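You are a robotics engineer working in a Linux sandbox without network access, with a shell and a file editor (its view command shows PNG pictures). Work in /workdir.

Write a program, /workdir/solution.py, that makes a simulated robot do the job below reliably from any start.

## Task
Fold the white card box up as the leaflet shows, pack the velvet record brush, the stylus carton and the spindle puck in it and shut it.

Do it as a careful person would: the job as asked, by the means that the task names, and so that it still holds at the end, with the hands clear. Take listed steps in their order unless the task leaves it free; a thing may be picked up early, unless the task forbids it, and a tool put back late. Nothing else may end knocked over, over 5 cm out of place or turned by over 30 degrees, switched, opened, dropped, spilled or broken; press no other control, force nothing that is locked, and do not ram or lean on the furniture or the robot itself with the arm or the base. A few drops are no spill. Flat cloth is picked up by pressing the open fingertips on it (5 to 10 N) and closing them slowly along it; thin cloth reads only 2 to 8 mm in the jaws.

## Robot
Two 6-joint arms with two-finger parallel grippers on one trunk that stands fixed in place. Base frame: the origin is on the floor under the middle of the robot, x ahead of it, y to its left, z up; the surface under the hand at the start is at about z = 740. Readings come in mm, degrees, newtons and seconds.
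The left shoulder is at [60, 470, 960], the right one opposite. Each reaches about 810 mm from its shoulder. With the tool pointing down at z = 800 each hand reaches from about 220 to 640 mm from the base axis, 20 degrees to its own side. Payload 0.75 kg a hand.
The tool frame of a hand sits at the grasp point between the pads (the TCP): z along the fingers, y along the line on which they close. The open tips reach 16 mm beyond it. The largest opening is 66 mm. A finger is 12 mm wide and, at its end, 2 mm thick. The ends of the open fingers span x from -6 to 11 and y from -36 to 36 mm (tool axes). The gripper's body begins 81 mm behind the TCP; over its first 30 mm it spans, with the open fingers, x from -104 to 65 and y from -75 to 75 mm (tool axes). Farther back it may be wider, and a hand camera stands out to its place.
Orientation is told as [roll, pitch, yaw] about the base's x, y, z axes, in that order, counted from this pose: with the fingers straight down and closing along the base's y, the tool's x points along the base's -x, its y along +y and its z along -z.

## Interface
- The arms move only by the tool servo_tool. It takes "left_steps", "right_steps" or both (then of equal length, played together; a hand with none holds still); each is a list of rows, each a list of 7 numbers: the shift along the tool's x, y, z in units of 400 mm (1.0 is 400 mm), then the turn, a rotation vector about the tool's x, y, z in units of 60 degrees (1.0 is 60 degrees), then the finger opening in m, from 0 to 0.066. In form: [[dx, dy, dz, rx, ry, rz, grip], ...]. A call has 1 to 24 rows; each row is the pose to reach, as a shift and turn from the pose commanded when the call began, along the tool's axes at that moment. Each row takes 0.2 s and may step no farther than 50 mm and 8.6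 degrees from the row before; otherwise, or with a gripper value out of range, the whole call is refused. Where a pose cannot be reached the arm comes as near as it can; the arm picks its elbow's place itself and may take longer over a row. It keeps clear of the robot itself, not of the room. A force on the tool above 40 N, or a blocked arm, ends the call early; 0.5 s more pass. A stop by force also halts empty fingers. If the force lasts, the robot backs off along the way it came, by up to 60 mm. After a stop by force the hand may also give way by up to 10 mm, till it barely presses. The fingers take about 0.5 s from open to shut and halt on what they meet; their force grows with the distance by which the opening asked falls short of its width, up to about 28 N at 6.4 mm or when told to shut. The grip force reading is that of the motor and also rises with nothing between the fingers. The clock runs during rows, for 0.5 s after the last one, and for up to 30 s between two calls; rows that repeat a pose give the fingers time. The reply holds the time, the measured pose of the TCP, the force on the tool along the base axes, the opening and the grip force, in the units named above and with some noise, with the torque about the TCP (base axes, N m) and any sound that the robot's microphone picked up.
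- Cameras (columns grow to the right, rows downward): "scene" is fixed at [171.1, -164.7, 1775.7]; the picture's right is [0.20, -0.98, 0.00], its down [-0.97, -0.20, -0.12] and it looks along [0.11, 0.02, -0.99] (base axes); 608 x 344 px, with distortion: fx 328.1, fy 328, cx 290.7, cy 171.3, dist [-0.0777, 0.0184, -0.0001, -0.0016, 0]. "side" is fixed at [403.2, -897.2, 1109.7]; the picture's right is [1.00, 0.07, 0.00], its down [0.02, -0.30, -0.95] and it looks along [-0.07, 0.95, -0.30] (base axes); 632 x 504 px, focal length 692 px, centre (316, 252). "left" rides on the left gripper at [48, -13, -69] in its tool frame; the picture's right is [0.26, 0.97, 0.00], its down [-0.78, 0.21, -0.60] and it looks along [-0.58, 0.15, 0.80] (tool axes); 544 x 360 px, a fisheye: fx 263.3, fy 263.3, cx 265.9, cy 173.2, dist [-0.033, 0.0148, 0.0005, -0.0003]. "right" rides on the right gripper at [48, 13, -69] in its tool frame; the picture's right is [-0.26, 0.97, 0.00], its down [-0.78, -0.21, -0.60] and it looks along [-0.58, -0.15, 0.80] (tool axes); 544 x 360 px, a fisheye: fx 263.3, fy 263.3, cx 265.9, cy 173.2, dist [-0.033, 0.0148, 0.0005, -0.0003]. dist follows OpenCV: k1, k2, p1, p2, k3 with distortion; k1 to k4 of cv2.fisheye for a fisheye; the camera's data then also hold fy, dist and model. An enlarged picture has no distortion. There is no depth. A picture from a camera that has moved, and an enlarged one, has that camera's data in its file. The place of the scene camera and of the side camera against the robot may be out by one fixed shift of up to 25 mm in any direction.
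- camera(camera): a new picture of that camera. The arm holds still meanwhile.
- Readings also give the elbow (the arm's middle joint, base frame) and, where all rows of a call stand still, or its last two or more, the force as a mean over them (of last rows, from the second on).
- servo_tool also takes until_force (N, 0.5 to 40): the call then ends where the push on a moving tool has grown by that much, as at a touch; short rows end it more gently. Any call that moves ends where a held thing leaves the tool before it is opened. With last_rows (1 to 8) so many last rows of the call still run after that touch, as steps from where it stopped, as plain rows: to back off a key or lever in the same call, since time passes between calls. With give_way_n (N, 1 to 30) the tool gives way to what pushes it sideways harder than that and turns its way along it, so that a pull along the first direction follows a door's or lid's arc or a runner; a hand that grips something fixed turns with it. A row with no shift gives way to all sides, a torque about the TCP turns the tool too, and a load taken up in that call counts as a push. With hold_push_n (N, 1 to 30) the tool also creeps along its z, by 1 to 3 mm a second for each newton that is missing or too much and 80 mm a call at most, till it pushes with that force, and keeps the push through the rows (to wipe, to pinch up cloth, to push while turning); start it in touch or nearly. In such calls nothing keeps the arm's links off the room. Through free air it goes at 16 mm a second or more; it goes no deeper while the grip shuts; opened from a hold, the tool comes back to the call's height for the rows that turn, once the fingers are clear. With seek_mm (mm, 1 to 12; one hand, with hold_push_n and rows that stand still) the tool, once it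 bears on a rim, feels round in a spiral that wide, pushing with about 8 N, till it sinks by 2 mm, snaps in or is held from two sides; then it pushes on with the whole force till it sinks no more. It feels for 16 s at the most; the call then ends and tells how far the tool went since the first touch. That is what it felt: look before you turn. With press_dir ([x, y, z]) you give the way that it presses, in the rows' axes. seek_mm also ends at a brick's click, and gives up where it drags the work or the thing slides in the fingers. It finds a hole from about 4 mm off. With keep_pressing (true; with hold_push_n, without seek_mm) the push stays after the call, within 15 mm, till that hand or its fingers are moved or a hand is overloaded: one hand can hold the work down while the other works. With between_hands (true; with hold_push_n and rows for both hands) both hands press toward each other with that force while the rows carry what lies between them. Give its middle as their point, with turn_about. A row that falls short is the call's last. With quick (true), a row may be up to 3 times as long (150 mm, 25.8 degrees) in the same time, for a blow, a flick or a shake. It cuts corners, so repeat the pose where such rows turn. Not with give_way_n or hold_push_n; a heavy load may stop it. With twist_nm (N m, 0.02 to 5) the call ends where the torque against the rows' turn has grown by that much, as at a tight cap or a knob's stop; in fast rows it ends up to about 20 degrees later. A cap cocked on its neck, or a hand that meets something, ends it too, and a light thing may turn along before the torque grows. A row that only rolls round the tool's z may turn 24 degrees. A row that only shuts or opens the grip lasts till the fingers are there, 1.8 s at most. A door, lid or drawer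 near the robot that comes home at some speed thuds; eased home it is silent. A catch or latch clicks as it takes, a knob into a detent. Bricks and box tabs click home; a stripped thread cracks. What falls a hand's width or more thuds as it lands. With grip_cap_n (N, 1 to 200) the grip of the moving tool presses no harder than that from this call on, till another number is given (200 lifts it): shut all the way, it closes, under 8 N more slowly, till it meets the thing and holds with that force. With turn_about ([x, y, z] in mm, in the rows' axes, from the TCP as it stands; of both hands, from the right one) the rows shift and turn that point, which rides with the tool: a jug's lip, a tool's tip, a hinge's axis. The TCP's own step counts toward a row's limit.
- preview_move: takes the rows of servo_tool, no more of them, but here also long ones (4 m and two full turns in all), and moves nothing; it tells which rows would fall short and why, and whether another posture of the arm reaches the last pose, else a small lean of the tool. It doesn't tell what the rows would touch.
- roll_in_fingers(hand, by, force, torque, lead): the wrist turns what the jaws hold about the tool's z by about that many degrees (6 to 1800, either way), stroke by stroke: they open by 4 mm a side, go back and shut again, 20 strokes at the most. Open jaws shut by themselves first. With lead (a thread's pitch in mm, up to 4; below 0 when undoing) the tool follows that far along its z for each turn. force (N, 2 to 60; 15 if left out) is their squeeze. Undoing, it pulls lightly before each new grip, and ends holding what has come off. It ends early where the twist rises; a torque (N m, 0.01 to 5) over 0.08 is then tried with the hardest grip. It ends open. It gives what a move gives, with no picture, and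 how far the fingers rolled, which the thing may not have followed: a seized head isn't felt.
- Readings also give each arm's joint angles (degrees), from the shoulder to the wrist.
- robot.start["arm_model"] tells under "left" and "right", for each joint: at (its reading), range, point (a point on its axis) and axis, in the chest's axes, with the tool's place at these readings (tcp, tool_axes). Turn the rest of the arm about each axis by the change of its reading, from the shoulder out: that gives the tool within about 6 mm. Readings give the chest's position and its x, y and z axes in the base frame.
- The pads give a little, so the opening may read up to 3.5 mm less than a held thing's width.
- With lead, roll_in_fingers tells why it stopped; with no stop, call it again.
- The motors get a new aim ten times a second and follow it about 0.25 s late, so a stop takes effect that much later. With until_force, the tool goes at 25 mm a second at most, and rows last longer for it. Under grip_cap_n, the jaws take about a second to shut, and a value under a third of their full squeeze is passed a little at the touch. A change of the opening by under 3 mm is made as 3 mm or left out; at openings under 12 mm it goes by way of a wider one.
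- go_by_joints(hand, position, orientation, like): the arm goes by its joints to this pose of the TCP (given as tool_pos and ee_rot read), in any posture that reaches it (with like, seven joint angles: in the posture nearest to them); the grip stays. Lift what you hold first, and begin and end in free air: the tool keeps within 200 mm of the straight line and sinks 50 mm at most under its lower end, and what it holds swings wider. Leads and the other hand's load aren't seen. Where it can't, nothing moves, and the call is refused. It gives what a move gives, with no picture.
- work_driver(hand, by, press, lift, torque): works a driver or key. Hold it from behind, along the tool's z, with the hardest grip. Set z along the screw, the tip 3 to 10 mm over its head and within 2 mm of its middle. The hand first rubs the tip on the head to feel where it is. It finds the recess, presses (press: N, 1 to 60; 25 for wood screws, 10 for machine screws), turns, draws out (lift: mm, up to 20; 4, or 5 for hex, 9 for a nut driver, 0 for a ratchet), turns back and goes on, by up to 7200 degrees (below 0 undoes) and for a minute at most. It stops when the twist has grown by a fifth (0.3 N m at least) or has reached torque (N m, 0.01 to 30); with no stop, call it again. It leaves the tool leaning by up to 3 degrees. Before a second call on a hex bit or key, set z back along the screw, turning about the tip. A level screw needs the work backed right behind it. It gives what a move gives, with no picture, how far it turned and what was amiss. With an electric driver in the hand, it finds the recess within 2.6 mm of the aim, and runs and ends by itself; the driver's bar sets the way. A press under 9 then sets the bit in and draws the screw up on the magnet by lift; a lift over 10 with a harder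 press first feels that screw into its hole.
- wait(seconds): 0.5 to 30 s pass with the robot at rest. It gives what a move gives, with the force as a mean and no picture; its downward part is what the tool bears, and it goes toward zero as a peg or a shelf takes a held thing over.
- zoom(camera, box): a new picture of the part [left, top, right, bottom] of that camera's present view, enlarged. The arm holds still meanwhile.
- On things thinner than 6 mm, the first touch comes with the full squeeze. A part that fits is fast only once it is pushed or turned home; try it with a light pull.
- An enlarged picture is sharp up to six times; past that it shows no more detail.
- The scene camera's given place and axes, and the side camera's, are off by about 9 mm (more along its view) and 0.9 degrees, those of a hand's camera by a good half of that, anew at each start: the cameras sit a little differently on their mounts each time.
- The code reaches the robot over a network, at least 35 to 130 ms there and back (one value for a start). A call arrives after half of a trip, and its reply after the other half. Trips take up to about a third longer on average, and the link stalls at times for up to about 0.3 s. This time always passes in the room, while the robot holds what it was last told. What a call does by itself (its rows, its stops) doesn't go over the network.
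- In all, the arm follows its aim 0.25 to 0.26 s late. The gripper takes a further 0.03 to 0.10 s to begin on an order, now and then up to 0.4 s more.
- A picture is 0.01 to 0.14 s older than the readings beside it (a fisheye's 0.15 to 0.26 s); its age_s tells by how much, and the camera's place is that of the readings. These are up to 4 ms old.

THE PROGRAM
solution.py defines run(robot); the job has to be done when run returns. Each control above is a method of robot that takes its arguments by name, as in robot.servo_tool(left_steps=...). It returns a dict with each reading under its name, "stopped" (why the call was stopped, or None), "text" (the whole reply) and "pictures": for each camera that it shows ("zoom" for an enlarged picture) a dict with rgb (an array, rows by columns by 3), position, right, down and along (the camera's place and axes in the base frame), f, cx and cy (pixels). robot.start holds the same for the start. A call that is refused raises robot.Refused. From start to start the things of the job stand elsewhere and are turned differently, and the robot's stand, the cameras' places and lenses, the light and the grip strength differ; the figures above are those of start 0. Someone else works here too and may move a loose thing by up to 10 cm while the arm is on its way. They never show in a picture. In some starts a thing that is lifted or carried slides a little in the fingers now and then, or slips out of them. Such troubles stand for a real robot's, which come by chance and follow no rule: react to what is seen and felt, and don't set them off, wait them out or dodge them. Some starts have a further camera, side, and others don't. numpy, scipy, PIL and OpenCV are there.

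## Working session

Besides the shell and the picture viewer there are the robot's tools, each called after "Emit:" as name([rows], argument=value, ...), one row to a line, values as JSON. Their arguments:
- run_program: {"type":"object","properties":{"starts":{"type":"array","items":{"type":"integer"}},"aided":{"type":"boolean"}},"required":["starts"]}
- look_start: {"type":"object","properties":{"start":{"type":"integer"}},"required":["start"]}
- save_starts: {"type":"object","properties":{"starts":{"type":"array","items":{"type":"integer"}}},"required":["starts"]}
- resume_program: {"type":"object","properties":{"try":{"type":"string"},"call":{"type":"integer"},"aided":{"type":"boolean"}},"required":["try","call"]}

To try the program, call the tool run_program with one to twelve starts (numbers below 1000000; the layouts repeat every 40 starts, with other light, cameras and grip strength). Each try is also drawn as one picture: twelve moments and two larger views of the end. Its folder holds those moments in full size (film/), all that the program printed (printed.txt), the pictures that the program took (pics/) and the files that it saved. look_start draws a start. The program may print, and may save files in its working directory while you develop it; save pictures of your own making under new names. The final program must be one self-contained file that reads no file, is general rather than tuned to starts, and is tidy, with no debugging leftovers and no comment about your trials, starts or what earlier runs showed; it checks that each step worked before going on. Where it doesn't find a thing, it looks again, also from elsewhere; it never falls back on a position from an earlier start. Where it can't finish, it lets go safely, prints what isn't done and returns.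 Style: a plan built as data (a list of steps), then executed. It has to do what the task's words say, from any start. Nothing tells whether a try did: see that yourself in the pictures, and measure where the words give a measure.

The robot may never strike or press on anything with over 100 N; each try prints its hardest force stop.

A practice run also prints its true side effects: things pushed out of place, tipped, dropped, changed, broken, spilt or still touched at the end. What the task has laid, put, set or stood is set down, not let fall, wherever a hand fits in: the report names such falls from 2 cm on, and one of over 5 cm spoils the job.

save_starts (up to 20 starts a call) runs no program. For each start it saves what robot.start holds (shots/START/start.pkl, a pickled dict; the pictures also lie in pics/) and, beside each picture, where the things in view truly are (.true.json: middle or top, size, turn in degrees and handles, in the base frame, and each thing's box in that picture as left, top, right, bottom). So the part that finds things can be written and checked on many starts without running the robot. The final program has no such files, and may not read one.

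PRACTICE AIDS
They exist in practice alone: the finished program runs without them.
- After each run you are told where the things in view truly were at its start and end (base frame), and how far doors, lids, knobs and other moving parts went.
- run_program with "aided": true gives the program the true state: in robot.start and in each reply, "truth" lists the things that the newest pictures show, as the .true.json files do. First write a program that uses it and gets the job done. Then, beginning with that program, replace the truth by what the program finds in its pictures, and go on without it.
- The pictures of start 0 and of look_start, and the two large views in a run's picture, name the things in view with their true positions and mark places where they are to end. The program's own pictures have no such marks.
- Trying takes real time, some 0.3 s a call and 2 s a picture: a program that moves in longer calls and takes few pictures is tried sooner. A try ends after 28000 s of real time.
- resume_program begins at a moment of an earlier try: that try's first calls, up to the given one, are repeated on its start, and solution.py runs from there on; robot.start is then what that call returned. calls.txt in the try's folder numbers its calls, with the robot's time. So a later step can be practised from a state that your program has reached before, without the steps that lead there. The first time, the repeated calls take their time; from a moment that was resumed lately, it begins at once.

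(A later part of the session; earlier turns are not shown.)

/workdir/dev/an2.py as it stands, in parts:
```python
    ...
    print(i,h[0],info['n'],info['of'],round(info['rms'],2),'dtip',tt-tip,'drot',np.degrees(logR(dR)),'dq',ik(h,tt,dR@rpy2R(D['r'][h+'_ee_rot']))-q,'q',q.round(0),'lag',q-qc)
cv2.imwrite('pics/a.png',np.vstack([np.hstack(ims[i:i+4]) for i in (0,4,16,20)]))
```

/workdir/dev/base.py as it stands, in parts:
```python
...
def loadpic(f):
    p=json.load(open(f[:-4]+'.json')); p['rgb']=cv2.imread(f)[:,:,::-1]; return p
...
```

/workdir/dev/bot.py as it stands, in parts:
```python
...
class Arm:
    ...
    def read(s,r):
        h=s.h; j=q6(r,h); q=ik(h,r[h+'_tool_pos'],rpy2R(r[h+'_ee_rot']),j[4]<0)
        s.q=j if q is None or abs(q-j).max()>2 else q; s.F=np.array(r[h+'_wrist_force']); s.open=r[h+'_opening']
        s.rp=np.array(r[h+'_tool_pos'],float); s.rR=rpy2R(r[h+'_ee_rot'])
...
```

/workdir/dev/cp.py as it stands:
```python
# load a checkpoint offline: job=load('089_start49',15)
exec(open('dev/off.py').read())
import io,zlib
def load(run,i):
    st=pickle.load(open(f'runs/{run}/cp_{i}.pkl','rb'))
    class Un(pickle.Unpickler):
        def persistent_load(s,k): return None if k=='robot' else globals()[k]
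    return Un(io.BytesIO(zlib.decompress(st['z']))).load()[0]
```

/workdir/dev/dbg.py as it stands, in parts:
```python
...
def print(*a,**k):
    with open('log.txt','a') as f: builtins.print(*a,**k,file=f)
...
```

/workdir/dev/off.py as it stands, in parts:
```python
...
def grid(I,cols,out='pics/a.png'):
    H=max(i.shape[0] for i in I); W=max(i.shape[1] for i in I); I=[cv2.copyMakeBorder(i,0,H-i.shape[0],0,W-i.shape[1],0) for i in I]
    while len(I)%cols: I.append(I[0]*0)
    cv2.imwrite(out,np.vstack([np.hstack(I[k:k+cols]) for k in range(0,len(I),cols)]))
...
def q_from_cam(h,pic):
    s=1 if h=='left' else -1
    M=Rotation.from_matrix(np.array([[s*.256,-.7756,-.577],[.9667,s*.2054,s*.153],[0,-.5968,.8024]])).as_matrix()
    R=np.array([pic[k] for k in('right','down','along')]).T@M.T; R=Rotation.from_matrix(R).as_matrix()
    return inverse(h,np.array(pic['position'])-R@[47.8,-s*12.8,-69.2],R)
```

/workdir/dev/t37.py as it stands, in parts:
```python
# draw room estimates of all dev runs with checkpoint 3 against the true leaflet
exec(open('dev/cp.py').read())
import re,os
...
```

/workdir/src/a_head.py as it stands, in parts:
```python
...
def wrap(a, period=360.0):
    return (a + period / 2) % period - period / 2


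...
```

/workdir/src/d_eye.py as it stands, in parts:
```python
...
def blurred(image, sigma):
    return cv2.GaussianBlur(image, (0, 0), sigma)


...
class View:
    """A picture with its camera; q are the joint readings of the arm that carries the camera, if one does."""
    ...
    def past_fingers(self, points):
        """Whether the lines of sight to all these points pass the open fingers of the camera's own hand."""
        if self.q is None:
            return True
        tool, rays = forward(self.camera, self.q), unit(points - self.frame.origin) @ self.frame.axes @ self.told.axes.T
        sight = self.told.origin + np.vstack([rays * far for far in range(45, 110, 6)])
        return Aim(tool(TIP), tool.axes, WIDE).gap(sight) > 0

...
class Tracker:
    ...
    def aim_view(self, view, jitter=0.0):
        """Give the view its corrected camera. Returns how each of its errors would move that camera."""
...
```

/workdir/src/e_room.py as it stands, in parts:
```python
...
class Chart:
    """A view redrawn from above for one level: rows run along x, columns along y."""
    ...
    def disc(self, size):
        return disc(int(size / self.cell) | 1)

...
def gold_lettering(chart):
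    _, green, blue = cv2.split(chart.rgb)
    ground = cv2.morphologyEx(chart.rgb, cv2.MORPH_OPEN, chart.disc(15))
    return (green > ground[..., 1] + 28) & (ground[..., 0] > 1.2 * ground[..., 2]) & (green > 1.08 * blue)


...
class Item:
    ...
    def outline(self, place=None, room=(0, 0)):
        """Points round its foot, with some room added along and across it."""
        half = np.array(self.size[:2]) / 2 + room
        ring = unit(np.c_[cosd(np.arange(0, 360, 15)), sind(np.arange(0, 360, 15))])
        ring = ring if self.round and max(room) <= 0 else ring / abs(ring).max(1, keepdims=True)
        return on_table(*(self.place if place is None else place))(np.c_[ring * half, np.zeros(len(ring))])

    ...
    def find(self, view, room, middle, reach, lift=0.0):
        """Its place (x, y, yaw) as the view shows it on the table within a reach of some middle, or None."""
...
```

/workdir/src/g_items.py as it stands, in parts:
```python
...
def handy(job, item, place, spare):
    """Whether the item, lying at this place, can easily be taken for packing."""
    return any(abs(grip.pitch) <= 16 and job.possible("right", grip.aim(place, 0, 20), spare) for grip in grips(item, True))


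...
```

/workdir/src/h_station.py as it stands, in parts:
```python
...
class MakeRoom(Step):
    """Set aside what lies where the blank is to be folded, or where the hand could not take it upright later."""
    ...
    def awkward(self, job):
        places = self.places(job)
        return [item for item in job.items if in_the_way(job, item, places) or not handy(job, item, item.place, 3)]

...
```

```bash
cd /workdir && cat src/*.py > solution.py; sed -n '/#### 3/,$p' runs/113_start529/log.txt | grep -v 'travel:' | cut -c1-220; echo; sed -n '/#### 3/,$p' runs/113_start526/log.txt | grep -v 'travel:' | cut -c1-200| head -50; ls runs/112_start529/pics/*right.png | sed 's/.*\///' | tr '\n' ' '; echo;  ls runs/112_start526/pics/*right.png | sed 's/.*\///' | head -40 | tr '\n' ' '
```

```text
#### 3 make room for folding call 62 t=199.0
* 73 take_stock:1426<do:1775 s ok 282/302 at [268.6  13.1  -0.3] d[-1.4  2.1  0.7]
* 76 chart_room:1182<take_stock:1427 l ok 176/180 at [268.6  13.   -0.3] d[-1.4  2.   0.7]
+ 80 take_stock:1429<do:1775 s brush not seen
+ 80 take_stock:1429<do:1775 s carton (array([ 418.5, -181.8,  -77. ]), np.float64(0.0), array([ 0.5,  0.2, -0. ]))
+ 80 take_stock:1429<do:1775 s puck not seen
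* 91 take_stock:1426<spot:1450 s ok 284/302 at [268.6  13.   -0.3] d[-1.4  2.   0.7]
* 94 chart_room:1182<take_stock:1427 l ok 176/180 at [268.6  13.   -0.3] d[-1.4  2.   0.7]
+ 98 take_stock:1429<spot:1450 s brush not seen
+ 98 take_stock:1429<spot:1450 s carton (array([ 418.8, -181.9,  -80.5]), np.float64(0.0), array([ 0.8,  0.1, -3.5]))
+ 98 take_stock:1429<spot:1450 s puck not seen
+ 100 spot:1456<do:1778 r brush not seen
+ 102 spot:1456<do:1778 r brush (array([ 239.4, -270.5,  -66.4]), np.float64(0.0), array([-1.6, -1.5,  0.6]))
* 114 take_stock:1426<spot:1450 s ok 286/302 at [268.6  13.   -0.3] d[-1.4  2.   0.7]
* 117 chart_room:1182<take_stock:1427 l ok 177/180 at [268.7  13.   -0.3] d[-1.3  2.   0.7]
+ 121 take_stock:1429<spot:1450 s brush not seen
+ 121 take_stock:1429<spot:1450 s carton (array([ 418.7, -181.7,  -79.7]), np.float64(0.0), array([ 0.7,  0.3, -2.7]))
+ 121 take_stock:1429<spot:1450 s puck not seen
+ 123 spot:1456<do:1778 r puck (array([ 357.3, -361.7,    0. ]), np.float64(0.0), array([  1.3,  -1.7, -24. ]))
> grip velvet record brush 0 -15 0 [ 239.4 -270.5  -66.4] -> [ 450. -390.  -90.] 0.0s
+ 125 sight:1466<pick_up:1539 r brush (array([ 238.5, -268.7,  -66.2]), np.float64(0.0), array([-2.5,  0.3,  0.8]))
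  127 pick_up:1546<move_item:1570 r [ -29.  -281.6   10.5] e [-0.3  0.2  0.4] F [2 0 4] o51.0/0.0 
  128 pick_up:1549<move_item:1570 r [ -30.4 -281.     7.7] e [-1.7  0.8  0.1] F [ 0 -1  7] o31.5/8.7 
  129 move_item:1574<park:1671 r [ 183.9 -402.6   33.7] e [ 0.6 -0.5 -0.8] F [-11  -2   1] o31.5/8.9 brush=(454,-392,776,90,0)
  130 set_down:1558<move_item:1579 r [ 185.5 -402.2   15.3] e [ 2.1 -0.2 -0.2] F [2 1 3] o31.5/8.5 brush=(456,-392,757,90,0)
  131 set_down:1559<move_item:1579 r [ 183.7 -402.7    7.7] e [ 0.4 -0.6  1.2] F [0 1 8] o31.5/8.5 brush=(454,-392,750,90,0)
  132 set_down:1561<move_item:1579 r [ 182.  -402.8    8.6] e [-1.4 -0.7 -0.2] F [ 5  0 -6] o41.3/0.1 
  133 set_down:1563<move_item:1579 r [ 184.7 -402.4   80. ] e [ 1.3 -0.3 -0. ] F [ 0  1 -7] o41.3/0.1 
+ 135 sight:1466<set_down:1564 r brush (array([ 450.5, -391.5,  -90. ]), np.float64(0.0), array([-3.5,  0.5,  0. ]))
> grip stylus carton 0 0 0 [ 418.7 -181.7  -79.7] -> [ 510. -300.  -90.] 0.0s
+ 137 sight:1466<pick_up:1539 r carton (array([ 415.4, -183.6,  -76. ]), np.float64(0.0), array([-2.6, -1.6,  1. ]))
  139 pick_up:1546<move_item:1570 r [ 148.5 -198.1    6.7] e [ 0.8 -2.2  1.7] F [1 1 4] o58.0/0.1 
  140 pick_up:1549<move_item:1570 r [ 147.7 -198.5    4.4] e [-0.  -2.6 -0.6] F [0 0 5] o37.2/8.0 carton=(416,-183,749,-76,0)
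  141 move_item:1574<park:1671 r [ 243.3 -312.3   15.6] e [ 0.4 -0.5  0.6] F [-11  -4   1] o37.2/7.3 carton=(512,-296,760,-90,0)
  142 set_down:1558<move_item:1579 r [ 244.1 -312.4   14. ] e [ 1.2 -0.7  1. ] F [-7 -2  4] o37.2/7.5 carton=(513,-297,758,-90,0)
  143 set_down:1559<move_item:1579 r [ 245.7 -312.2    6.4] e [ 2.8 -0.4  2.4] F [-1  0  3] o37.2/7.5 carton=(515,-296,751,-90,1)
  144 set_down:1561<move_item:1579 r [ 244.4 -313.     6.5] e [ 1.5 -1.2  1.5] F [ 5  2 -1] o48.1/0.1 carton=(515,-296,749,-90,0)
  145 set_down:1563<move_item:1579 r [ 244.  -313.6   81.3] e [ 1.1 -1.9  1.3] F [-1 -1 -5] o48.1/0.1 
+ 147 sight:1466<set_down:1564 r carton (array([ 511. , -297.5,  -90. ]), np.float64(0.0), array([-4. , -1.5,  0. ]))

#### 3 make room for folding call 69 t=213.8
* 80 take_stock:1426<do:1775 s ok 288/295 at [364.  144.1  22.2] d[-9.   6.1  1.2]
+ 80 take_stock:1429<do:1775 s brush (array([ 448.3, -187.6,   78.5]), np.float64(0.0), array([-2.7,  6.4,  0.5]))
+ 80 take_stock:1429<do:1775 s carton (array([ 270.2, -108.6,   50.9]), np.float64(0.0), array([-4.8,  3.4,  0.9]))
+ 80 take_stock:1429<do:1775 s puck (array([209.,  33.,   0.]), np.float64(0.0), array([-8.,  3., 26.]))
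> grip velvet record brush 0 0 0 [ 448.3 -187.6   78.5] -> [ 540. -285.    0.] 0.0s
+ 83 sight:1466<pick_up:1539 r brush (array([ 448.6, -186.3,   79.4]), np.float64(0.0), array([-2.4,  7.7,  1.4]))
  85 pick_up:1546<move_item:1570 r [ -48.1 -338.2    4.1] e [-1.6 -0.3 -0.9] F [1 1 4] o49.9/0.2 
  86 pick_up:1549<move_item:1570 r [ -47.8 -337.8    2.9] e [-1.3  0.1 -2.1] F [7 1 5] o29.4/8.9 
  88 move_item:1574<park:1671 r [  -0.1 -465.1   14.4] e [-0.9 -1.3 -0.6] F [-15   1   1] o29.4/8.9 brush=(542,-296,761,-1,0)
  89 set_down:1558<move_item:1579 r [   1.7 -465.    12. ] e [ 0.8 -1.3 -1. ] F [-4  0  1] o29.4/8.1 brush=(544,-295,759,-1,0)
  90 set_down:1559<move_item:1579 r [   3.5 -465.2    6.1] e [ 2.7 -1.4  2.1] F [ 1 -1  3] o29.4/8.9 brush=(545,-295,753,-1,1)
  91 set_down:1561<move_item:1579 r [   3.3 -465.2    6. ] e [ 2.5 -1.4  1. ] F [ 2  0 -2] o40.3/0.1 brush=(546,-295,750,-2,0)
  92 set_down:1563<move_item:1579 r [   0.3 -465.1   79.2] e [-0.6 -1.3 -0.8] F [-3  1 -7] o40.3/0.2 
+ 94 sight:1466<set_down:1564 r brush (array([ 544.5, -286.3,   -1.4]), np.float64(0.0), array([-1.5,  8.7,  0.6]))
> grip stylus carton 0 0 8 [ 270.2 -108.6   50.9] -> [ 285. -285.    0.] 0.0s
+ 96 sight:1466<pick_up:1539 r carton (array([ 271.5, -107.2,   50.4]), np.float64(0.0), array([-3.5,  4.8,  0.4]))
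  98 pick_up:1546<move_item:1570 r [-181.5 -197.5    4.3] e [-0.9  0.2 -0.7] F [0 1 4] o57.9/0.0 
  99 pick_up:1549<move_item:1570 r [-181.7 -197.6    2.9] e [-1.1  0.1 -2.1] F [4 2 6] o37.3/5.3 
  100 move_item:1574<park:1671 r [-234.1 -367.7   15.8] e [ 1.2 -0.3  0.8] F [ 9  3 -5] o37.3/5.5 carton=(287,-290,762,-1,0)
  101 set_down:1558<move_item:1579 r [-234.5 -368.1   13.1] e [ 0.8 -0.7  0.1] F [3 0 4] o37.3/5.9 carton=(287,-290,759,-1,0)
  102 set_down:1559<move_item:1579 r [-235.7 -368.5    3.5] e [-0.4 -1.1 -0.5] F [1 0 4] o37.3/5.6 carton=(286,-291,750,-1,0)
  103 set_down:1561<move_item:1579 r [-237.  -367.9    3.8] e [-1.7 -0.6 -1.2] F [ 2  0 -5] o48.3/0.0 
  104 set_down:1563<move_item:1579 r [-236.3 -368.1   78.8] e [-1.  -0.7 -1.2] F [-1  0 -6] o48.3/0.1 
+ 106 sight:1466<set_down:1564 r carton (array([ 286.5, -288. ,    0. ]), np.float64(0.0), array([0.5, 3. , 1. ]))
+ 109 sight:1466<drag:1596 r puck (array([209.3,  32.9,   0. ]), np.float64(0.0), array([-7.7,  2.9, 26. ]))
  111 press:1301<drag:1597 r [-186.   -45.2   14.8] e [-0.7 -0.7 -2.2] F [ 5  3 10] o0.0/17.5 
  112 drag:1599<park:1673 r [-192.6 -105.2   14.8] e [ 1.8 -0.7 -0. ] F [9 8 5] o0.0/18.2 puck=(233,-29,748,151,0)
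  113 let_go:1312<drag:1600 r [-194.4 -104.6   40.5] e [ 0.  -0.   0.7] F [ 6  4 -7] o0.0/17.8 
+ 115 sight:1466<drag:1602 r puck (array([226.4, -26.3,   0. ]), np.float64(0.0), array([-6.6,  2.7, 29. ]))
> grip spindle puck 180 0 -16 [226.4 -26.3   0. ] -> [ 270. -210.    0.] 0.0s
+ 117 sight:1466<pick_up:1539 r puck (array([226.4, -26.3,   0. ]), np.float64(0.0), array([-6.6,  2.7, 29. ]))
  119 pick_up:1546<move_item:1570 r [-191.7 -105.5    5.2] e [0.  0.3 0.2] F [4 3 4] o57.9/0.1 
  120 pick_up:1549<move_item:1570 r [-193.3 -106.3    3.6] e [-1.5 -0.6 -1.4] F [4 1 5] o37.0/8.8 puck=(232,-31,748,151,0)
  121 move_item:1574<park:1671 r [-220.3 -291.8   14.8] e [ 0.5  0.5 -0.2] F [ 9  4 -5] o37.0/8.9 puck=(274,-214,760,151,0)
  122 set_down:1558<move_item:1579 r [-220.7 -293.1   12.8] e [ 0.1 -0.8 -0.2] F [0 0 3] o37.0/9.0 puck=(274,-215,758,151,0)
  123 set_down:1559<move_item:1579 r [-222.3 -292.7    3.3] e [-1.5 -0.4 -0.7] F [ 0 -1  4] o37.0/8.7 puck=(272,-216,749,151,0)
  124 set_down:1561<move_item:1579 r [-221.7 -292.8    3.1] e [-0.9 -0.5 -1.9] F [ 4  3 -5] o47.8/0.1 
  125 set_down:1563<move_item:1579 r [-222.2 -293.6   79.8] e [-1.4 -1.3 -0.2] F [-2 -1 -7] o47.8/0.1 
+ 127 sight:1466<set_down:1564 r puck (array([ 270., -212.,    0.]), np.float64(0.0), array([-2.,  4., 29.]))
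000_right.png 058_right.png 063_right.png 067_right.png 074_right.png 079_right.png 083_right.png 129_right.png 131_right.png 153_right.png 156_right.png 166_right.png 190_right.png 192_right.png 206_right.png 230_right.png 252_right.png 254_right.png 257_right.png 259_right.png 261_right.png 263_right.png 266_right.png 271_right.png 313_right.png 323_right.png 329_right.png 353_right.png 
000_right.png 055_right.png 059_right.png 068_right.png 072_right.png 077_right.png 081_right.png 086_right.png 090_right.png 108_right.png 120_right.png 122_right.png 132_right.png 151_right.png 157_right.png 159_right.png 185_right.png 203_right.png 223_right.png 243_right.png 261_right.png 267_right.png 270_right.png 280_right.png 285_right.png 296_right.png 301_right.png 311_right.png 322_right.png 334_right.png 345_right.png 359_right.png 372_right.png 379_right.png 389_right.png 393_right.png 403_right.png 413_right.png 423_right.png 435_right.png 
```

```bash
cd /workdir && cat > dev/pv.py <<'E'
# python3 dev/pv.py RUN cols name...  -> pics/a.png
import sys,cv2,numpy as np,json
run,cols=sys.argv[1],int(sys.argv[2]); I=[]
for n in sys.argv[3:]:
    i=cv2.imread(f'runs/{run}/pics/{n}.png'); i=cv2.resize(i,(408,270)); cv2.putText(i,n,(5,262),0,.6,(0,255,255),2); I.append(i)
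while len(I)%cols: I.append(I[0]*0)
cv2.imwrite('pics/a.png',np.vstack([np.hstack(I[k:k+cols]) for k in range(0,len(I),cols)]))
E
python3 dev/pv.py 112_start529 4 131_right 156_right 166_right 190_right 192_right 206_right 230_right 252_right 254_right 266_right 313_right 353_right; grep -n "" runs/112_start529/calls.txt | sed -n '135,200p' | cut -c1-150
```

```text
135:135 426.8 s servo_tool
136:136 431.4 s servo_tool
137:137 431.5 s camera
138:138 437.1 s servo_tool
139:139 439.7 s servo_tool
140:140 439.8 s camera
141:141 445.4 s servo_tool
142:142 448.0 s servo_tool
143:143 453.6 s servo_tool
144:144 456.2 s servo_tool
145:145 456.4 s camera
146:146 462.0 s servo_tool
147:147 464.6 s servo_tool
148:148 470.4 s servo_tool
149:149 473.0 s servo_tool
150:150 473.2 s camera
151:151 477.7 s servo_tool
152:152 477.8 s camera
153:153 483.4 s servo_tool
154:154 486.6 s servo_tool
155:155 496.4 s servo_tool
156:156 497.4 s servo_tool
157:157 497.6 s camera
158:158 502.8 s servo_tool
159:159 502.9 s camera
160:160 505.6 s servo_tool
161:161 507.3 s servo_tool
162:162 511.3 s servo_tool
163:163 514.6 s servo_tool
164:164 517.3 s servo_tool
165:165 518.1 s go_by_joints
166:166 523.6 s servo_tool
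167:167 524.8 s servo_tool
168:168 525.7 s go_by_joints
169:169 531.2 s servo_tool
170:170 532.4 s servo_tool
171:171 532.5 s camera
172:172 532.7 s camera
173:173 539.5 s servo_tool
174:174 544.2 s servo_tool
175:175 544.3 s camera
176:176 549.9 s servo_tool
177:177 552.7 s servo_tool
178:178 552.8 s camera
179:179 558.4 s servo_tool
180:180 561.0 s servo_tool
181:181 566.4 s servo_tool
182:182 569.1 s servo_tool
183:183 569.2 s camera
184:184 574.8 s servo_tool
185:185 577.4 s servo_tool
186:186 583.2 s servo_tool
187:187 585.8 s servo_tool
188:188 586.0 s camera
189:189 590.5 s servo_tool
190:190 590.7 s camera
191:191 596.2 s servo_tool
192:192 599.4 s servo_tool
193:193 608.9 s servo_tool
194:194 609.1 s camera
195:195 613.8 s servo_tool
196:196 613.9 s camera
197:197 619.4 s servo_tool
198:198 622.1 s servo_tool
199:199 622.2 s camera
200:200 627.8 s servo_tool
```

View /workdir/pics/a.png

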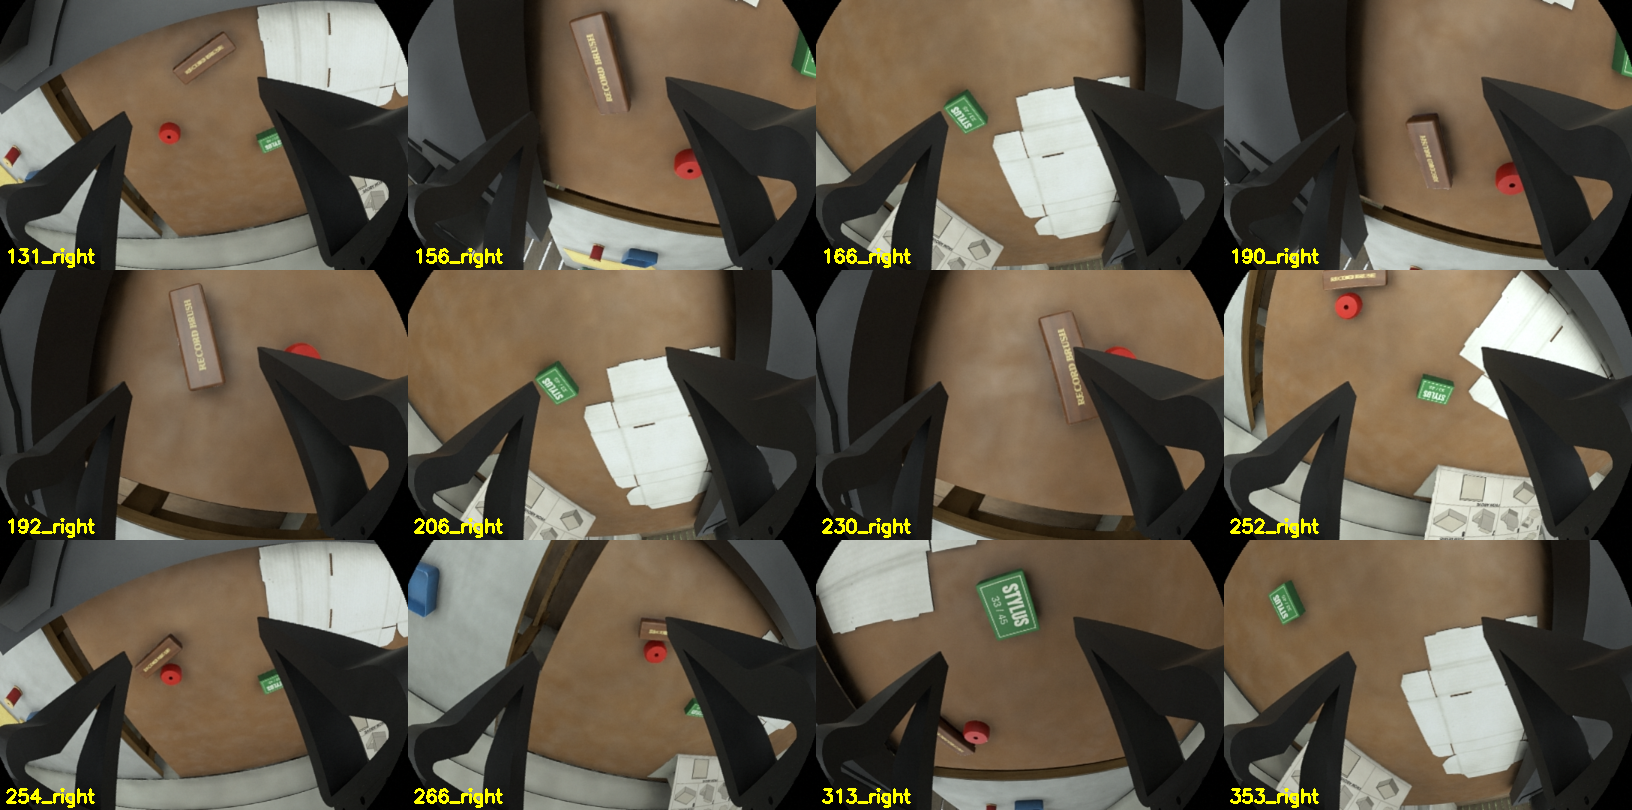

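```bash
cd /workdir && cat src/j_*.py
```

```text
# ---------------------------------------------------------------- the back wall and the lid

LID_RANGES = [{"back wall": (0, 93), "lid": (0, 99)}]
LID_OPEN, LID_DOWN = [{"back wall": (24, 60), "lid": (6, 57)}], [{"back wall": (78, 93), "lid": (66, 99)}]


def hook(box):
    """The right hand hooked over the front wall's top, where it keeps the box from sliding or tipping."""
    return Aim(box.frame(0, -76, WALL_TOP), box.frame.axes @ Rx(48) @ DOWN, 14, 1)


def unhook(job):
    """The fingers open first, for the wall's top may have wedged between them."""
    axes = job.box.frame.axes
    job.arms.move("right", replace(job.arms["right"].aim, span=28, push=np.zeros(3)), rest=2)
    job.let_go("right", shifts=(axes @ [0, -10, 8], axes @ [0, -55, 20]))


def lid_point(box, wall, lid, radius, x=0.0):
    """Where a finger's end lies on the lid's outside, at some radius from its crease."""
    return box.folded({"back wall": wall, "lid": lid}).panel("lid")(radius, -x, -CARD / 2) + 1.2 * box.frame.axes[:, 1]


def behind_lid(box, wall, lid, radius, lean=48, span=0.0):
    """The left hand behind the lid: under its far end as long as that lies flatter than the finger's back."""
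    face, length = 115 - lean, PANELS["lid"].length
    point = lid_point(box, wall, lid, radius)
    if wall + lid < face:
        point = lid_point(box, wall, lid, length) - (length - radius) * box.frame.axes @ [0, cosd(face), sind(face)]
    return Aim(np.maximum(point, [-np.inf, -np.inf, TABLE + 4]), box.frame.axes @ Rx(-lean) @ DOWN, span, -1)


class BackWall(Step):
    """Bend the back wall and the lid up from behind. Let go, they sink half way back and leave the box open."""

    title = "fold the back wall and the lid up"
    station = MAIN_STATION
    ranges = LID_RANGES
    RISE = [(6, 24, 129), (13, 32, 130), (20, 42, 132), (26, 52, 135), (24, 54, 70)]    # wall, lid, finger's radius
    PUSH = [(wall, max(68 - wall, 0), -6) for wall in (8, 18, 30, 42, 55, 68, 82, 98)]

    def poses(self, box):
        aims = [behind_lid(box, 0, 0, 154).moved(45 * Y), behind_lid(box, *self.PUSH[-1])]
        return [("left", aim) for aim in aims] + [("right", hook(box))] + Shut().poses(box)

    def done(self, job):
        return job.box.angle["back wall"] > 28

    def do(self, job):
        arms = job.arms
        job.watch("left")
        hold_down(job, "right", hook, 12, flat=False)
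        job.look("left")
        if job.box.angle["back wall"] + job.box.angle["lid"] < 9:
            self.lift_end(job)
            job.watch("left")
            job.look("left", ranges=[{"back wall": (0, 9), "lid": (0, 27)}])
        box = job.box
        back = box.frame.axes[:, 1]
        under = behind_lid(box, box.angle["back wall"], box.angle["lid"], 127)
        job.travel("left", under.moved(55 * back))
        rise = [stage for stage in self.RISE if sum(stage[:2]) > min(box.angle["back wall"] + box.angle["lid"], 75)]
        push = [behind_lid(box, *stage) for stage in self.PUSH]
        arms.move("left", under, *(behind_lid(box, *stage) for stage in rise), push[0].moved(9 * back), step=12)
        arms.move("left", *push, step=6, rest=10)
        arms.move("left", *push[:2:-1], push[3].moved(110 * back + 10 * Z), step=12)
        unhook(job)
        job.watch(*HANDS)
        job.look(*HANDS, ranges=LID_OPEN)

    @staticmethod
    def lift_end(job):
        arms, box = job.arms, job.box
        back, under = box.frame.axes[:, 1], behind_lid(box, 0, 0, 154)
        job.travel("left", under.moved(45 * back))
        arms.settle("left")
        arms.move("left", under.moved(2 * back), step=6)
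        arms.move("left", *(behind_lid(box, 0, lid, 154) for lid in (5, 10, 20, 30, 42)), behind_lid(box, 6, 48, 154), step=8)
        arms.move("left", *(behind_lid(box, 0, lid, 154) for lid in (42, 30, 20)),
                  behind_lid(box, 0, 20, 154).moved(25 * back), step=10)


@dataclass
class Pack(Step):
    index: int
    station = MAIN_STATION

    @property
    def title(self):
        return f"pack the {make_items()[self.index].name}"

    def poses(self, box):
        return Shut().poses(box)

    def done(self, job):
        item = job.items[self.index]
        return item.place is not None and self.clearance(job, item.place) > 1

    def clearance(self, job, place):
        """How far the item, at a place, keeps out of the way of the wings and the flap, and off what has been packed."""
        item = job.items[self.index]
        inside = ([80, 70] - abs(job.box.frame.local(item.outline(place))[:, :2])).min()
        return min([inside] + [item.gap(packed, place) for packed in job.items[:self.index]])

    def do(self, job):
        item = job.items[self.index]
        job.watch(*HANDS)
        job.look(*HANDS)
        box = job.box
        shifts = sorted(product(range(-18, 19, 6), (0, -4, 4, 12, 24, 48, 72)), key=np.linalg.norm)
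        targets = [(*box.frame(*np.add(item.berth[:2], shift), 0)[:2], box.place[2] + item.berth[2]) for shift in shifts]
        try:
            move_item(job, item, [target for target in targets if self.clearance(job, target) > 6], CARD)
        except NoGrip:
            if item.level:
                drag(job, item, targets[0])
            else:
                park(job, item, [box.place])


class Shut(Step):
    """The left hand brings the lid over, the right one bends the flap in behind the front wall."""

    title = "shut the lid"
    station = MAIN_STATION
    ranges = LID_RANGES
    # gape, flap, push on the flap, push on the lid
    TUCK = [(25, 70, 2, 1), (25, 85, 3, 1), (25, 100, 3.5, 1.5), (23.5, 112, 4, 3), (18, 110, 4, 4), (13.5, 106, 4, 4.4)]
    PRISE = [(0, 48), (14, 52), (28, 62), (48, 68)]     # span and lean of the fingers

    @staticmethod
    def on_flap(box, gape, flap, push=0.0):
        point = box.folded({"back wall": 90, "lid": 90 - gape, "flap": flap}).panel("flap")(30, 0, -CARD / 2)
        axes = box.frame.axes
        return Aim(point - 1.2 * axes[:, 1], axes @ Rx(35) @ DOWN, finger=1,
                   push=push * axes @ [0, sind(flap - gape), -cosd(flap - gape)])

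    @staticmethod
    def flush(box):
        """One finger on the front wall's top, the other on the lid."""
        return Aim(box.frame(0, -78, WALL_TOP), box.frame.axes @ DOWN, 20, -1)

    def poses(self, box):
        left = [behind_lid(box, wall, lid, 48, 42, 60) for wall, lid in ((41, 28), (90, 63))]
        right = [hook(box), self.on_flap(box, 25, 55), self.flush(box), Aim(box.frame(0, 0, 70), DOWN, 30)]
        return [("left", aim) for aim in left] + [("right", aim) for aim in right]

    def done(self, job):
        return job.box.gape < 5 and job.box.angle["back wall"] > 82

    def do(self, job):
        job.watch(*HANDS)
        job.look(*HANDS)
        if job.box.gape > 14:
            self.bring_over(job)
            self.tuck(job)
            job.watch(*HANDS)
            job.look(*HANDS, ranges=LID_DOWN)
        if 2.5 < job.box.gape <= 14:
            proud = self.press_home(job)
            job.watch("right")
            job.look(*HANDS, ranges=LID_DOWN)
            if proud > 8 and not self.done(job):
                self.prise_open(job)
                self.repack(job)

    def press_home(self, job):
        """Press the lid down as far as it goes easily. Returns by how much it then stands proud of the front wall."""
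        arms, aim = job.arms, self.flush(job.box)
        proud = max(job.box.crease("flap").origin[2] - aim.point[2], 1)
        job.travel("right", aim.moved((proud + 8) * Z))
        arms.settle("right")
        for height in np.arange(0, proud, 5)[::-1]:
            arms.move("right", aim.moved(height * Z, push=-(5 if height else 10) * Z), step=2, rest=2)
            proud = arms["right"].now(aim).point[2] - aim.point[2]
            if proud > height + 3:
                break
        job.let_go("right")
        return proud

    def prise_open(self, job):
        """One finger holds the front wall down while the other, opening, carries the flap up and out."""
        axes = job.box.frame.axes
        first, *rest = (Aim(job.box.frame(0, -75, WALL_TOP), axes @ Rx(lean) @ DOWN, span, -1) for span, lean in self.PRISE)
        job.travel("right", first.moved(axes @ [0, -25, 6]))
        job.arms.move("right", first.moved(3 * Z), *(aim.moved(0, push=-4 * Z) for aim in (first, *rest)), step=4, swing=1.5)
        job.let_go("right", shifts=(axes @ [0, 0, 12], axes @ [0, -70, 20]))
        job.watch("right")
        job.look(*HANDS, ranges=LID_RANGES)
        if job.box.gape < 60:
            raise Trouble("the lid neither shuts nor opens again")

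    @staticmethod
    def repack(job):
        """See where the things in the box lie now, and put back what has got into the lid's way."""
        for item in job.items:
            sight(job, item, fingertip(item.top, job.box.frame.axes @ Rx(15) @ Rz(90) @ DOWN))
        for step in map(Pack, range(len(job.items))):
            carry_out(job, step)

    @staticmethod
    def bring_over(job):
        arms = job.arms
        hold_down(job, "right", hook, 12, flat=False)
        job.look("left")
        box = job.box

        def behind(wall, lid, radius=48):
            return replace(behind_lid(box, wall, lid, radius, 42, 60), point=lid_point(box, wall, lid, radius))

        touch = behind(box.angle["back wall"], box.angle["lid"], 30)
        job.travel("left", touch.moved(box.frame.axes @ [0, 110, 10]))
        arms.move("left", touch, step=12)
        stages = [(wall, max(lid, box.angle["lid"] + 5), radius)
                  for wall, lid, radius in ((60, 28, 31), (75, 32, 33), (89, 40, 36), (90, 48, 43), (90, 55, 48))]
        arms.move("left", *(behind(*stage) for stage in stages), step=6)
        unhook(job)
        arms.move("left", behind(90, 63), step=4)
        job.tracker.expect("back wall", 89, 3)
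        job.tracker.expect("lid", 63, 5)
        job.watch("right")
        job.look("right", ranges=[{"lid": (45, 80)}])

    def tuck(self, job):
        arms, box = job.arms, job.box
        tip = arms["left"].now(arms["left"].aim).point
        radius, x = box.panel("lid").local(tip)[0] + 1, box.frame.local(tip)[0]
        y, z = box.frame.local(lid_point(box, 90, 67, radius))[1:]
        span = np.hypot(83.3 - y, z - 42)

        def on_lid(gape, ahead=0.0, down=2.0, play=0.0):
            """One finger on the lid, the other behind the back wall."""
            point = lid_point(box, 90, 90 - gape, radius, x)
            lean = np.degrees(np.arccos(min((83.3 + play - box.frame.local(point)[1]) / span, 1)))
            return Aim(point, box.frame.axes @ Rx(-lean) @ DOWN, span, -1, push=box.frame.axes @ [0, -ahead, -down])

        arms.move("left", on_lid(25), step=3, swing=2)
        job.look("right", ranges=[{"lid": (55, 82)}])
        box = job.box
        back = box.frame.axes[:, 1]
        touch = self.on_flap(box, box.gape, box.angle["flap"])
        job.travel("right", touch.moved(-25 * back + 5 * Z))
        arms.settle("right")
        arms.move("right", touch, step=5)
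        for gape, flap, push, down in self.TUCK:
            arms.move_both({"left": [on_lid(gape, push, down)], "right": [self.on_flap(box, gape, flap, push)]}, 4, rest=2)
        off = self.on_flap(box, *self.TUCK[-1][:2]).moved(-14 * back + 2 * Z)
        arms.move_both({"left": [on_lid(12, 1, 5)], "right": [off]}, 4, rest=2)
        arms.move("right", off.moved(-30 * back + 30 * Z))
        for gape, down in ((8, 6), (6, 6)):
            arms.move("left", on_lid(gape, 1, down, 1.5), step=4, swing=2)
        arms.move("left", arms["left"].aim.moved(6 * Z + 2 * back, push=np.zeros(3)), step=2)
        arms.move("left", arms["left"].aim.moved(60 * Z + 30 * back), step=10)
```

```bash
cd /workdir && sed -n '1,125p' src/d_eye.py; grep -n "def aim_view" -A16 src/d_eye.py; ls dev
```

```text
# ---------------------------------------------------------------- pictures

def sample(image, pixels, outside=np.nan):
    """Values of an image at an array of pixel positions."""
    flat = np.asarray(pixels, np.float32).reshape(-1, 2)
    rows = np.resize(flat, (len(flat) // 1024 + 1, 1024, 2))
    values = cv2.remap(image, rows, None, cv2.INTER_LINEAR, borderValue=(outside,) * 4)
    return values.reshape(-1, *image.shape[2:])[:len(flat)].reshape(*pixels.shape[:-1], *image.shape[2:])


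def blurred(image, sigma):
    return cv2.GaussianBlur(image, (0, 0), sigma)


def disc(size):
    return cv2.getStructuringElement(cv2.MORPH_ELLIPSE, (size, size))


class View:
    """A picture with its camera; q are the joint readings of the arm that carries the camera, if one does."""

    def __init__(self, camera, picture, q=None):
        self.camera, self.lens, self.q = camera, picture, q
        axes = np.array([picture[key] for key in ("right", "down", "along")], float).T
        self.told = Frame(np.array(picture["position"], float), Rotation.from_matrix(axes).as_matrix())
        self.frame = self.told
        self.rgb = picture["rgb"].astype(np.float32)
        pale = blurred(np.maximum(1.5 * self.rgb[..., 2] - 0.5 * self.rgb[..., 0], 0), 0.6)
        white = np.percentile(pale, 98)
        self.pale = pale / white
        dark = (blurred(self.rgb.max(2), 1) < (0.27 + 0.17 * self.near_fingers()) * white).astype(np.uint8)
        self.hidden = cv2.dilate(cv2.morphologyEx(dark, cv2.MORPH_OPEN, disc(9)), disc(7)).astype(np.float32)
        self.behind_arms = np.zeros_like(self.hidden)
        self.slopes = {}

    def silhouette(self, bodies, margin):
        """The part of the picture that some convex bodies, given by their corners, may cover."""
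        mask = np.zeros(self.rgb.shape[:2], np.uint8)
        for pixels in map(self.pixels, bodies):
            if pixels[:, 0].max() > -999:
                cv2.fillConvexPoly(mask, cv2.convexHull(pixels[pixels[:, 0] > -999].astype(np.int32)), 1)
        return cv2.dilate(mask, disc(2 * margin + 1)).astype(np.float32)

    def near_fingers(self):
        """The part of the picture in which the open fingers of the camera's own hand may lie."""
        finger = np.array([(x, WIDE / 2 + y, -back) for back in range(0, 80, 4) for y in (0, 0.2 * back, 1.3 + 0.45 * back)
                           for x in np.linspace(-5 - 0.58 * back, 5 + 0.31 * back, 5)])
        sides = (1, -1) if self.camera in HANDS else ()
        return self.silhouette([forward(self.camera, self.q)(TIP + finger * [1, side, 1]) for side in sides], 22)

    def filled_from(self, another):
        """This view of a fixed camera, with what the arms hide taken from another where that shows it."""
        clear = self.behind_arms + another.behind_arms == 0
        toned = another.rgb * np.median(self.rgb[clear] / (another.rgb[clear] + 0.5), axis=0)
        view = View(self.camera, {**self.lens, "rgb": np.where((self.behind_arms > another.behind_arms)[..., None], toned, self.rgb)})
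        view.frame, view.behind_arms = self.frame, self.behind_arms * another.behind_arms
        return view

    def pixels(self, points):
        """Where points of the base frame lie in the picture."""
        lens, local = self.lens, self.frame.local(points)
        across, depth = local[..., :2], local[..., 2:]
        radius = np.linalg.norm(across, axis=-1, keepdims=True) + 1e-9
        off_axis = np.arctan2(radius, depth)
        if lens.get("model") == "fisheye":
            flat = across / radius * off_axis * np.polyval([*lens["dist"][::-1], 1], off_axis ** 2)
        else:
            flat = across / np.maximum(depth, 1)
            if lens.get("model"):
                k1, k2, p1, p2, k3 = lens["dist"]
                r2 = (flat ** 2).sum(-1, keepdims=True)
                flat = flat * (np.polyval([k3, k2, k1, 1], r2) + 2 * flat @ [[p2], [p1]]) + r2 * [p2, p1]
        pixels = flat * [lens["f"], lens.get("fy", lens["f"])] + [lens["cx"], lens["cy"]]
        return np.where(off_axis < 1.15, pixels, -1e3)

    def shows(self, pixels):
        """Whether the picture shows anything but the black gripper at these pixels."""
        return sample(self.hidden, pixels, 1.0) < 0.1

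    def sees(self, points):
        """Whether points are hidden neither by the gripper nor by the robot's plate."""
        rise = self.frame.origin - points
        passes = [points[..., 0] + rise[..., 0] * np.clip((z - points[..., 2]) / rise[..., 2], 0, 1)
                  for z in (PLATE_BOTTOM, PLATE_TOP)]
        return self.shows(self.pixels(points)) & (np.minimum(*passes) > PLATE_FRONT + 6)

    def past_fingers(self, points):
        """Whether the lines of sight to all these points pass the open fingers of the camera's own hand."""
        if self.q is None:
            return True
        tool, rays = forward(self.camera, self.q), unit(points - self.frame.origin) @ self.frame.axes @ self.told.axes.T
        sight = self.told.origin + np.vstack([rays * far for far in range(45, 110, 6)])
        return Aim(tool(TIP), tool.axes, WIDE).gap(sight) > 0

    def agreement(self, pixels, normals, sigma):
        """How well the picture darkens along the normals at these pixels, from -1 to 1."""
        if sigma not in self.slopes:
            smooth = blurred(np.sqrt(self.pale), sigma)
            slope = -np.dstack(np.gradient(smooth)[::-1]) * sigma
            slope /= np.linalg.norm(slope, axis=2, keepdims=True) + 0.04
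            self.slopes[sigma] = (slope * (blurred(self.hidden, sigma / 2) < 0.3)[..., None]).astype(np.float32)
        along = (sample(self.slopes[sigma], pixels, 0.0) * normals).sum(-1)
        return along * abs(along)

    def nearest_edges(self, pixels, normals, window):
        """How far along each normal the nearest clear step from white to dark lies, and whether one does."""
        steps = np.arange(-window - 2, window + 2.1, 0.5)
        line = pixels[:, None] + normals[:, None] * steps[:, None]
        aside = normals[:, None, ::-1] * [1.7, -1.7]
        profile = sum(sample(self.pale, line + aside * k) for k in (-1, 0, 1)) / 3
        drop = np.nan_to_num(profile[:, :-4] - profile[:, 4:])
        steps, rows = steps[2:-2], np.arange(len(pixels))
        best = (drop * np.exp(-0.4 * (steps / window) ** 2))[:, 1:-1].argmax(1) + 1
        for _ in range(2):
            best = np.clip(best + np.argmax([drop[rows, best + k] for k in (-1, 0, 1)], 0) - 1, 1, len(steps) - 2)
        before, peak, after = (drop[rows, best + k] for k in (-1, 0, 1))
        offset = steps[best] + 0.25 * np.clip((before - after) / np.minimum(before - 2 * peak + after, -1e-4), -1, 1)
        found = (peak >= np.maximum(before, after)) & (peak > 0.03 + 0.12 * np.nan_to_num(profile[rows, best]))
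        return offset, found & self.shows(pixels + normals * offset[:, None])


class Rims:
    """Points on the rims of some panels that a view may show as steps from light to dark; the bold ones it should."""

195:    def aim_view(self, view, jitter=0.0):
196-        """Give the view its corrected camera. Returns how each of its errors would move that camera."""
197-        errors = self.state[self.SLOT[view.camera]]
198-        camera, axes, joints = view.told, np.eye(3), np.zeros((0, 6))
199-        if view.camera in HANDS:
200-            read = forward(view.camera, view.q)
201-            position, axes, pivots, pivot_axes = chain(view.camera, view.q + errors[:6])
202-            camera = Frame(position, axes).child(read.local(camera.origin), read.axes.T @ camera.axes)
203-            joints = screws(pivot_axes, pivots)
204-        mount = errors[-6:] + jitter
205-        view.frame = Frame(camera.origin + axes @ mount[:3], turn(axes @ mount[3:]) @ camera.axes)
206-        return np.vstack([joints, slides(axes.T), screws(axes.T, view.frame.origin)])
207-
208-    def hunt(self, views, reach, swing, step, names=PANELS):
209-        """Look for the box within a reach and a swing of its place, and expect it where it fits best."""
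210-        box = self.box
211-        shifts = np.arange(-(reach // step), reach // step + 1) * step
an1.py
an2.py
an3.py
an4.py
an5.py
an7.py
an8.py
an9.py
base.py
bot.py
bot2.py
cams.py
cp.py
dbg.py
e1.py
e10.py
e11.py
e12.py
e13.py
e14.py
e15.py
e16.py
e2.py
e20.py
e21.py
e3.py
e4.py
e5.py
e6.py
e7.py
e8.py
e9.py
fin.py
flat.py
go.py
kin.py
lay.py
lidsim.py
mont.py
off.py
pv.py
rect.py
rp.py
sk.py
sm.py
split.py
split2.py
sub.py
t1.py
t10.py
t11.py
t12.py
t13.py
t14.py
t15.py
t16.py
t17.py
t18.py
t19.py
t2.py
t20.py
t21.py
t22.py
t23.py
t24.py
t25.py
t26.py
t27.py
t28.py
t29.py
t3.py
t30.py
t31.py
t32.py
t33.py
t34.py
t35.py
t36.py
t37.py
t38.py
t39.py
t4.py
t5.py
t6.py
t7.py
t8.py
t9.py
tk.py
x1.py
x2.py
x3.py
```

```bash
cd /workdir && cat > dev/t40.py <<'E'
exec(open('dev/cp.py').read())
job=load('113_start529',2); T=job.tracker; it=job.items[0]; I=[]
for n,mid in (('131',(330,-300)),('230',(270,-350)),('252',(420,-200)),('254',(330,-300)),('257',(520,-260)),('266',(400,-420)),('323',(330,-300))):
    pic=loadpic(f'runs/112_start529/pics/{n}_right'); v=View('right',pic,q_from_cam('right',pic)); T.aim_view(v)
    print(n,it.find(v,job.room,mid,200),job.items[2].find(v,job.room,mid,200))
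    ch=Chart(v,np.subtract(mid,200),np.add(mid,200),20,1.0); ch.rgb=blurred(ch.rgb,.8); m=gold_lettering(ch)
    m=cv2.morphologyEx(m.astype(np.uint8), cv2.MORPH_CLOSE, ch.disc(7))
    for c in cv2.findContours(m, cv2.RETR_EXTERNAL, cv2.CHAIN_APPROX_NONE)[0]:
        s,sd,a=cv2.minAreaRect(c[...,::-1]); p=ch.low+s
        if np.linalg.norm(p-(313,-368))<60: 
            pl=np.r_[p,wrap(a + 90 * (sd[1] > sd[0]), 180)]
            print('   ',pl,np.array(sd),v.past_fingers(it.outline(pl,(-4,-4))+Z*20))
    o=ch.rgb.clip(0,255).astype(np.uint8)[...,::-1].copy(); o[m>0]=(255,0,0); I.append(o)
grid(I,4)
print(job.room.right,job.room.near)
it.place=np.array([311.,-369,-64]); job.items[2].place=np.array([356.,-361,0]); job.items[1].place=np.array([418.,-182,-77])
print(handy(job,it,it.place,3), MakeRoom().awkward(job))
E
python3 dev/t40.py 2>&1 | cut -c1-200
```

```text
131 [ 239.77 -270.1   -66.04] [ 355.72 -360.14    0.  ]
230 None None
    [ 314.5 -347.5  -90. ] [1. 1.] False
    [ 311.87 -366.58  -62.97] [ 5.71 61.74] False
    [ 283. -335.    0.] [2. 2.] True
252 None [ 357. -362.    0.]
    [ 348.4  -356.7    63.43] [25.04 12.07] True
    [ 307. -328.    0.] [0. 0.] True
    [ 314.61 -371.19  -62.97] [ 6.73 64.41] True
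    [ 291. -335.  -90.] [6. 2.] True
    [ 288.3  -329.1   -63.43] [0.45 2.24] True
254 None [ 355.7 -360.1    0. ]
    [ 312.  -410.5    0. ] [3. 4.] False
    [ 313.7  -369.4   -63.43] [ 7.16 63.95] False
    [ 282.5 -336.5  -90. ] [3. 1.] True
257 None None
    [ 368.24 -354.53  -57.53] [ 2.3  13.88] True
266 None [ 353.25 -359.75    0.  ]
    [ 346.03 -369.74   20.56] [8.9  6.79] True
    [ 327.3  -357.06   60.95] [20.98  8.16] False
    [ 319.1  -383.67  -64.44] [ 7.14 28.2 ] False
    [ 304.  -382.5  -90. ] [1. 0.] False
323 None None
    [ 312. -348.  -90.] [4. 4.] False
    [ 311.77 -414.65   33.69] [34.39 12.48] False
    [ 295.4  -348.3   -63.43] [ 7.6  12.52] False
-528.0 213.0
True [Item(name='stylus carton', size=(52, 38, 18), mark=<function green_card at 0x7f1a8d5fae80>, mark_size=(54, 40, 9), squeeze=6, berth=(-30, -36, 90), place=array([ 418., -182.,  -77.]), level=0.0)
```

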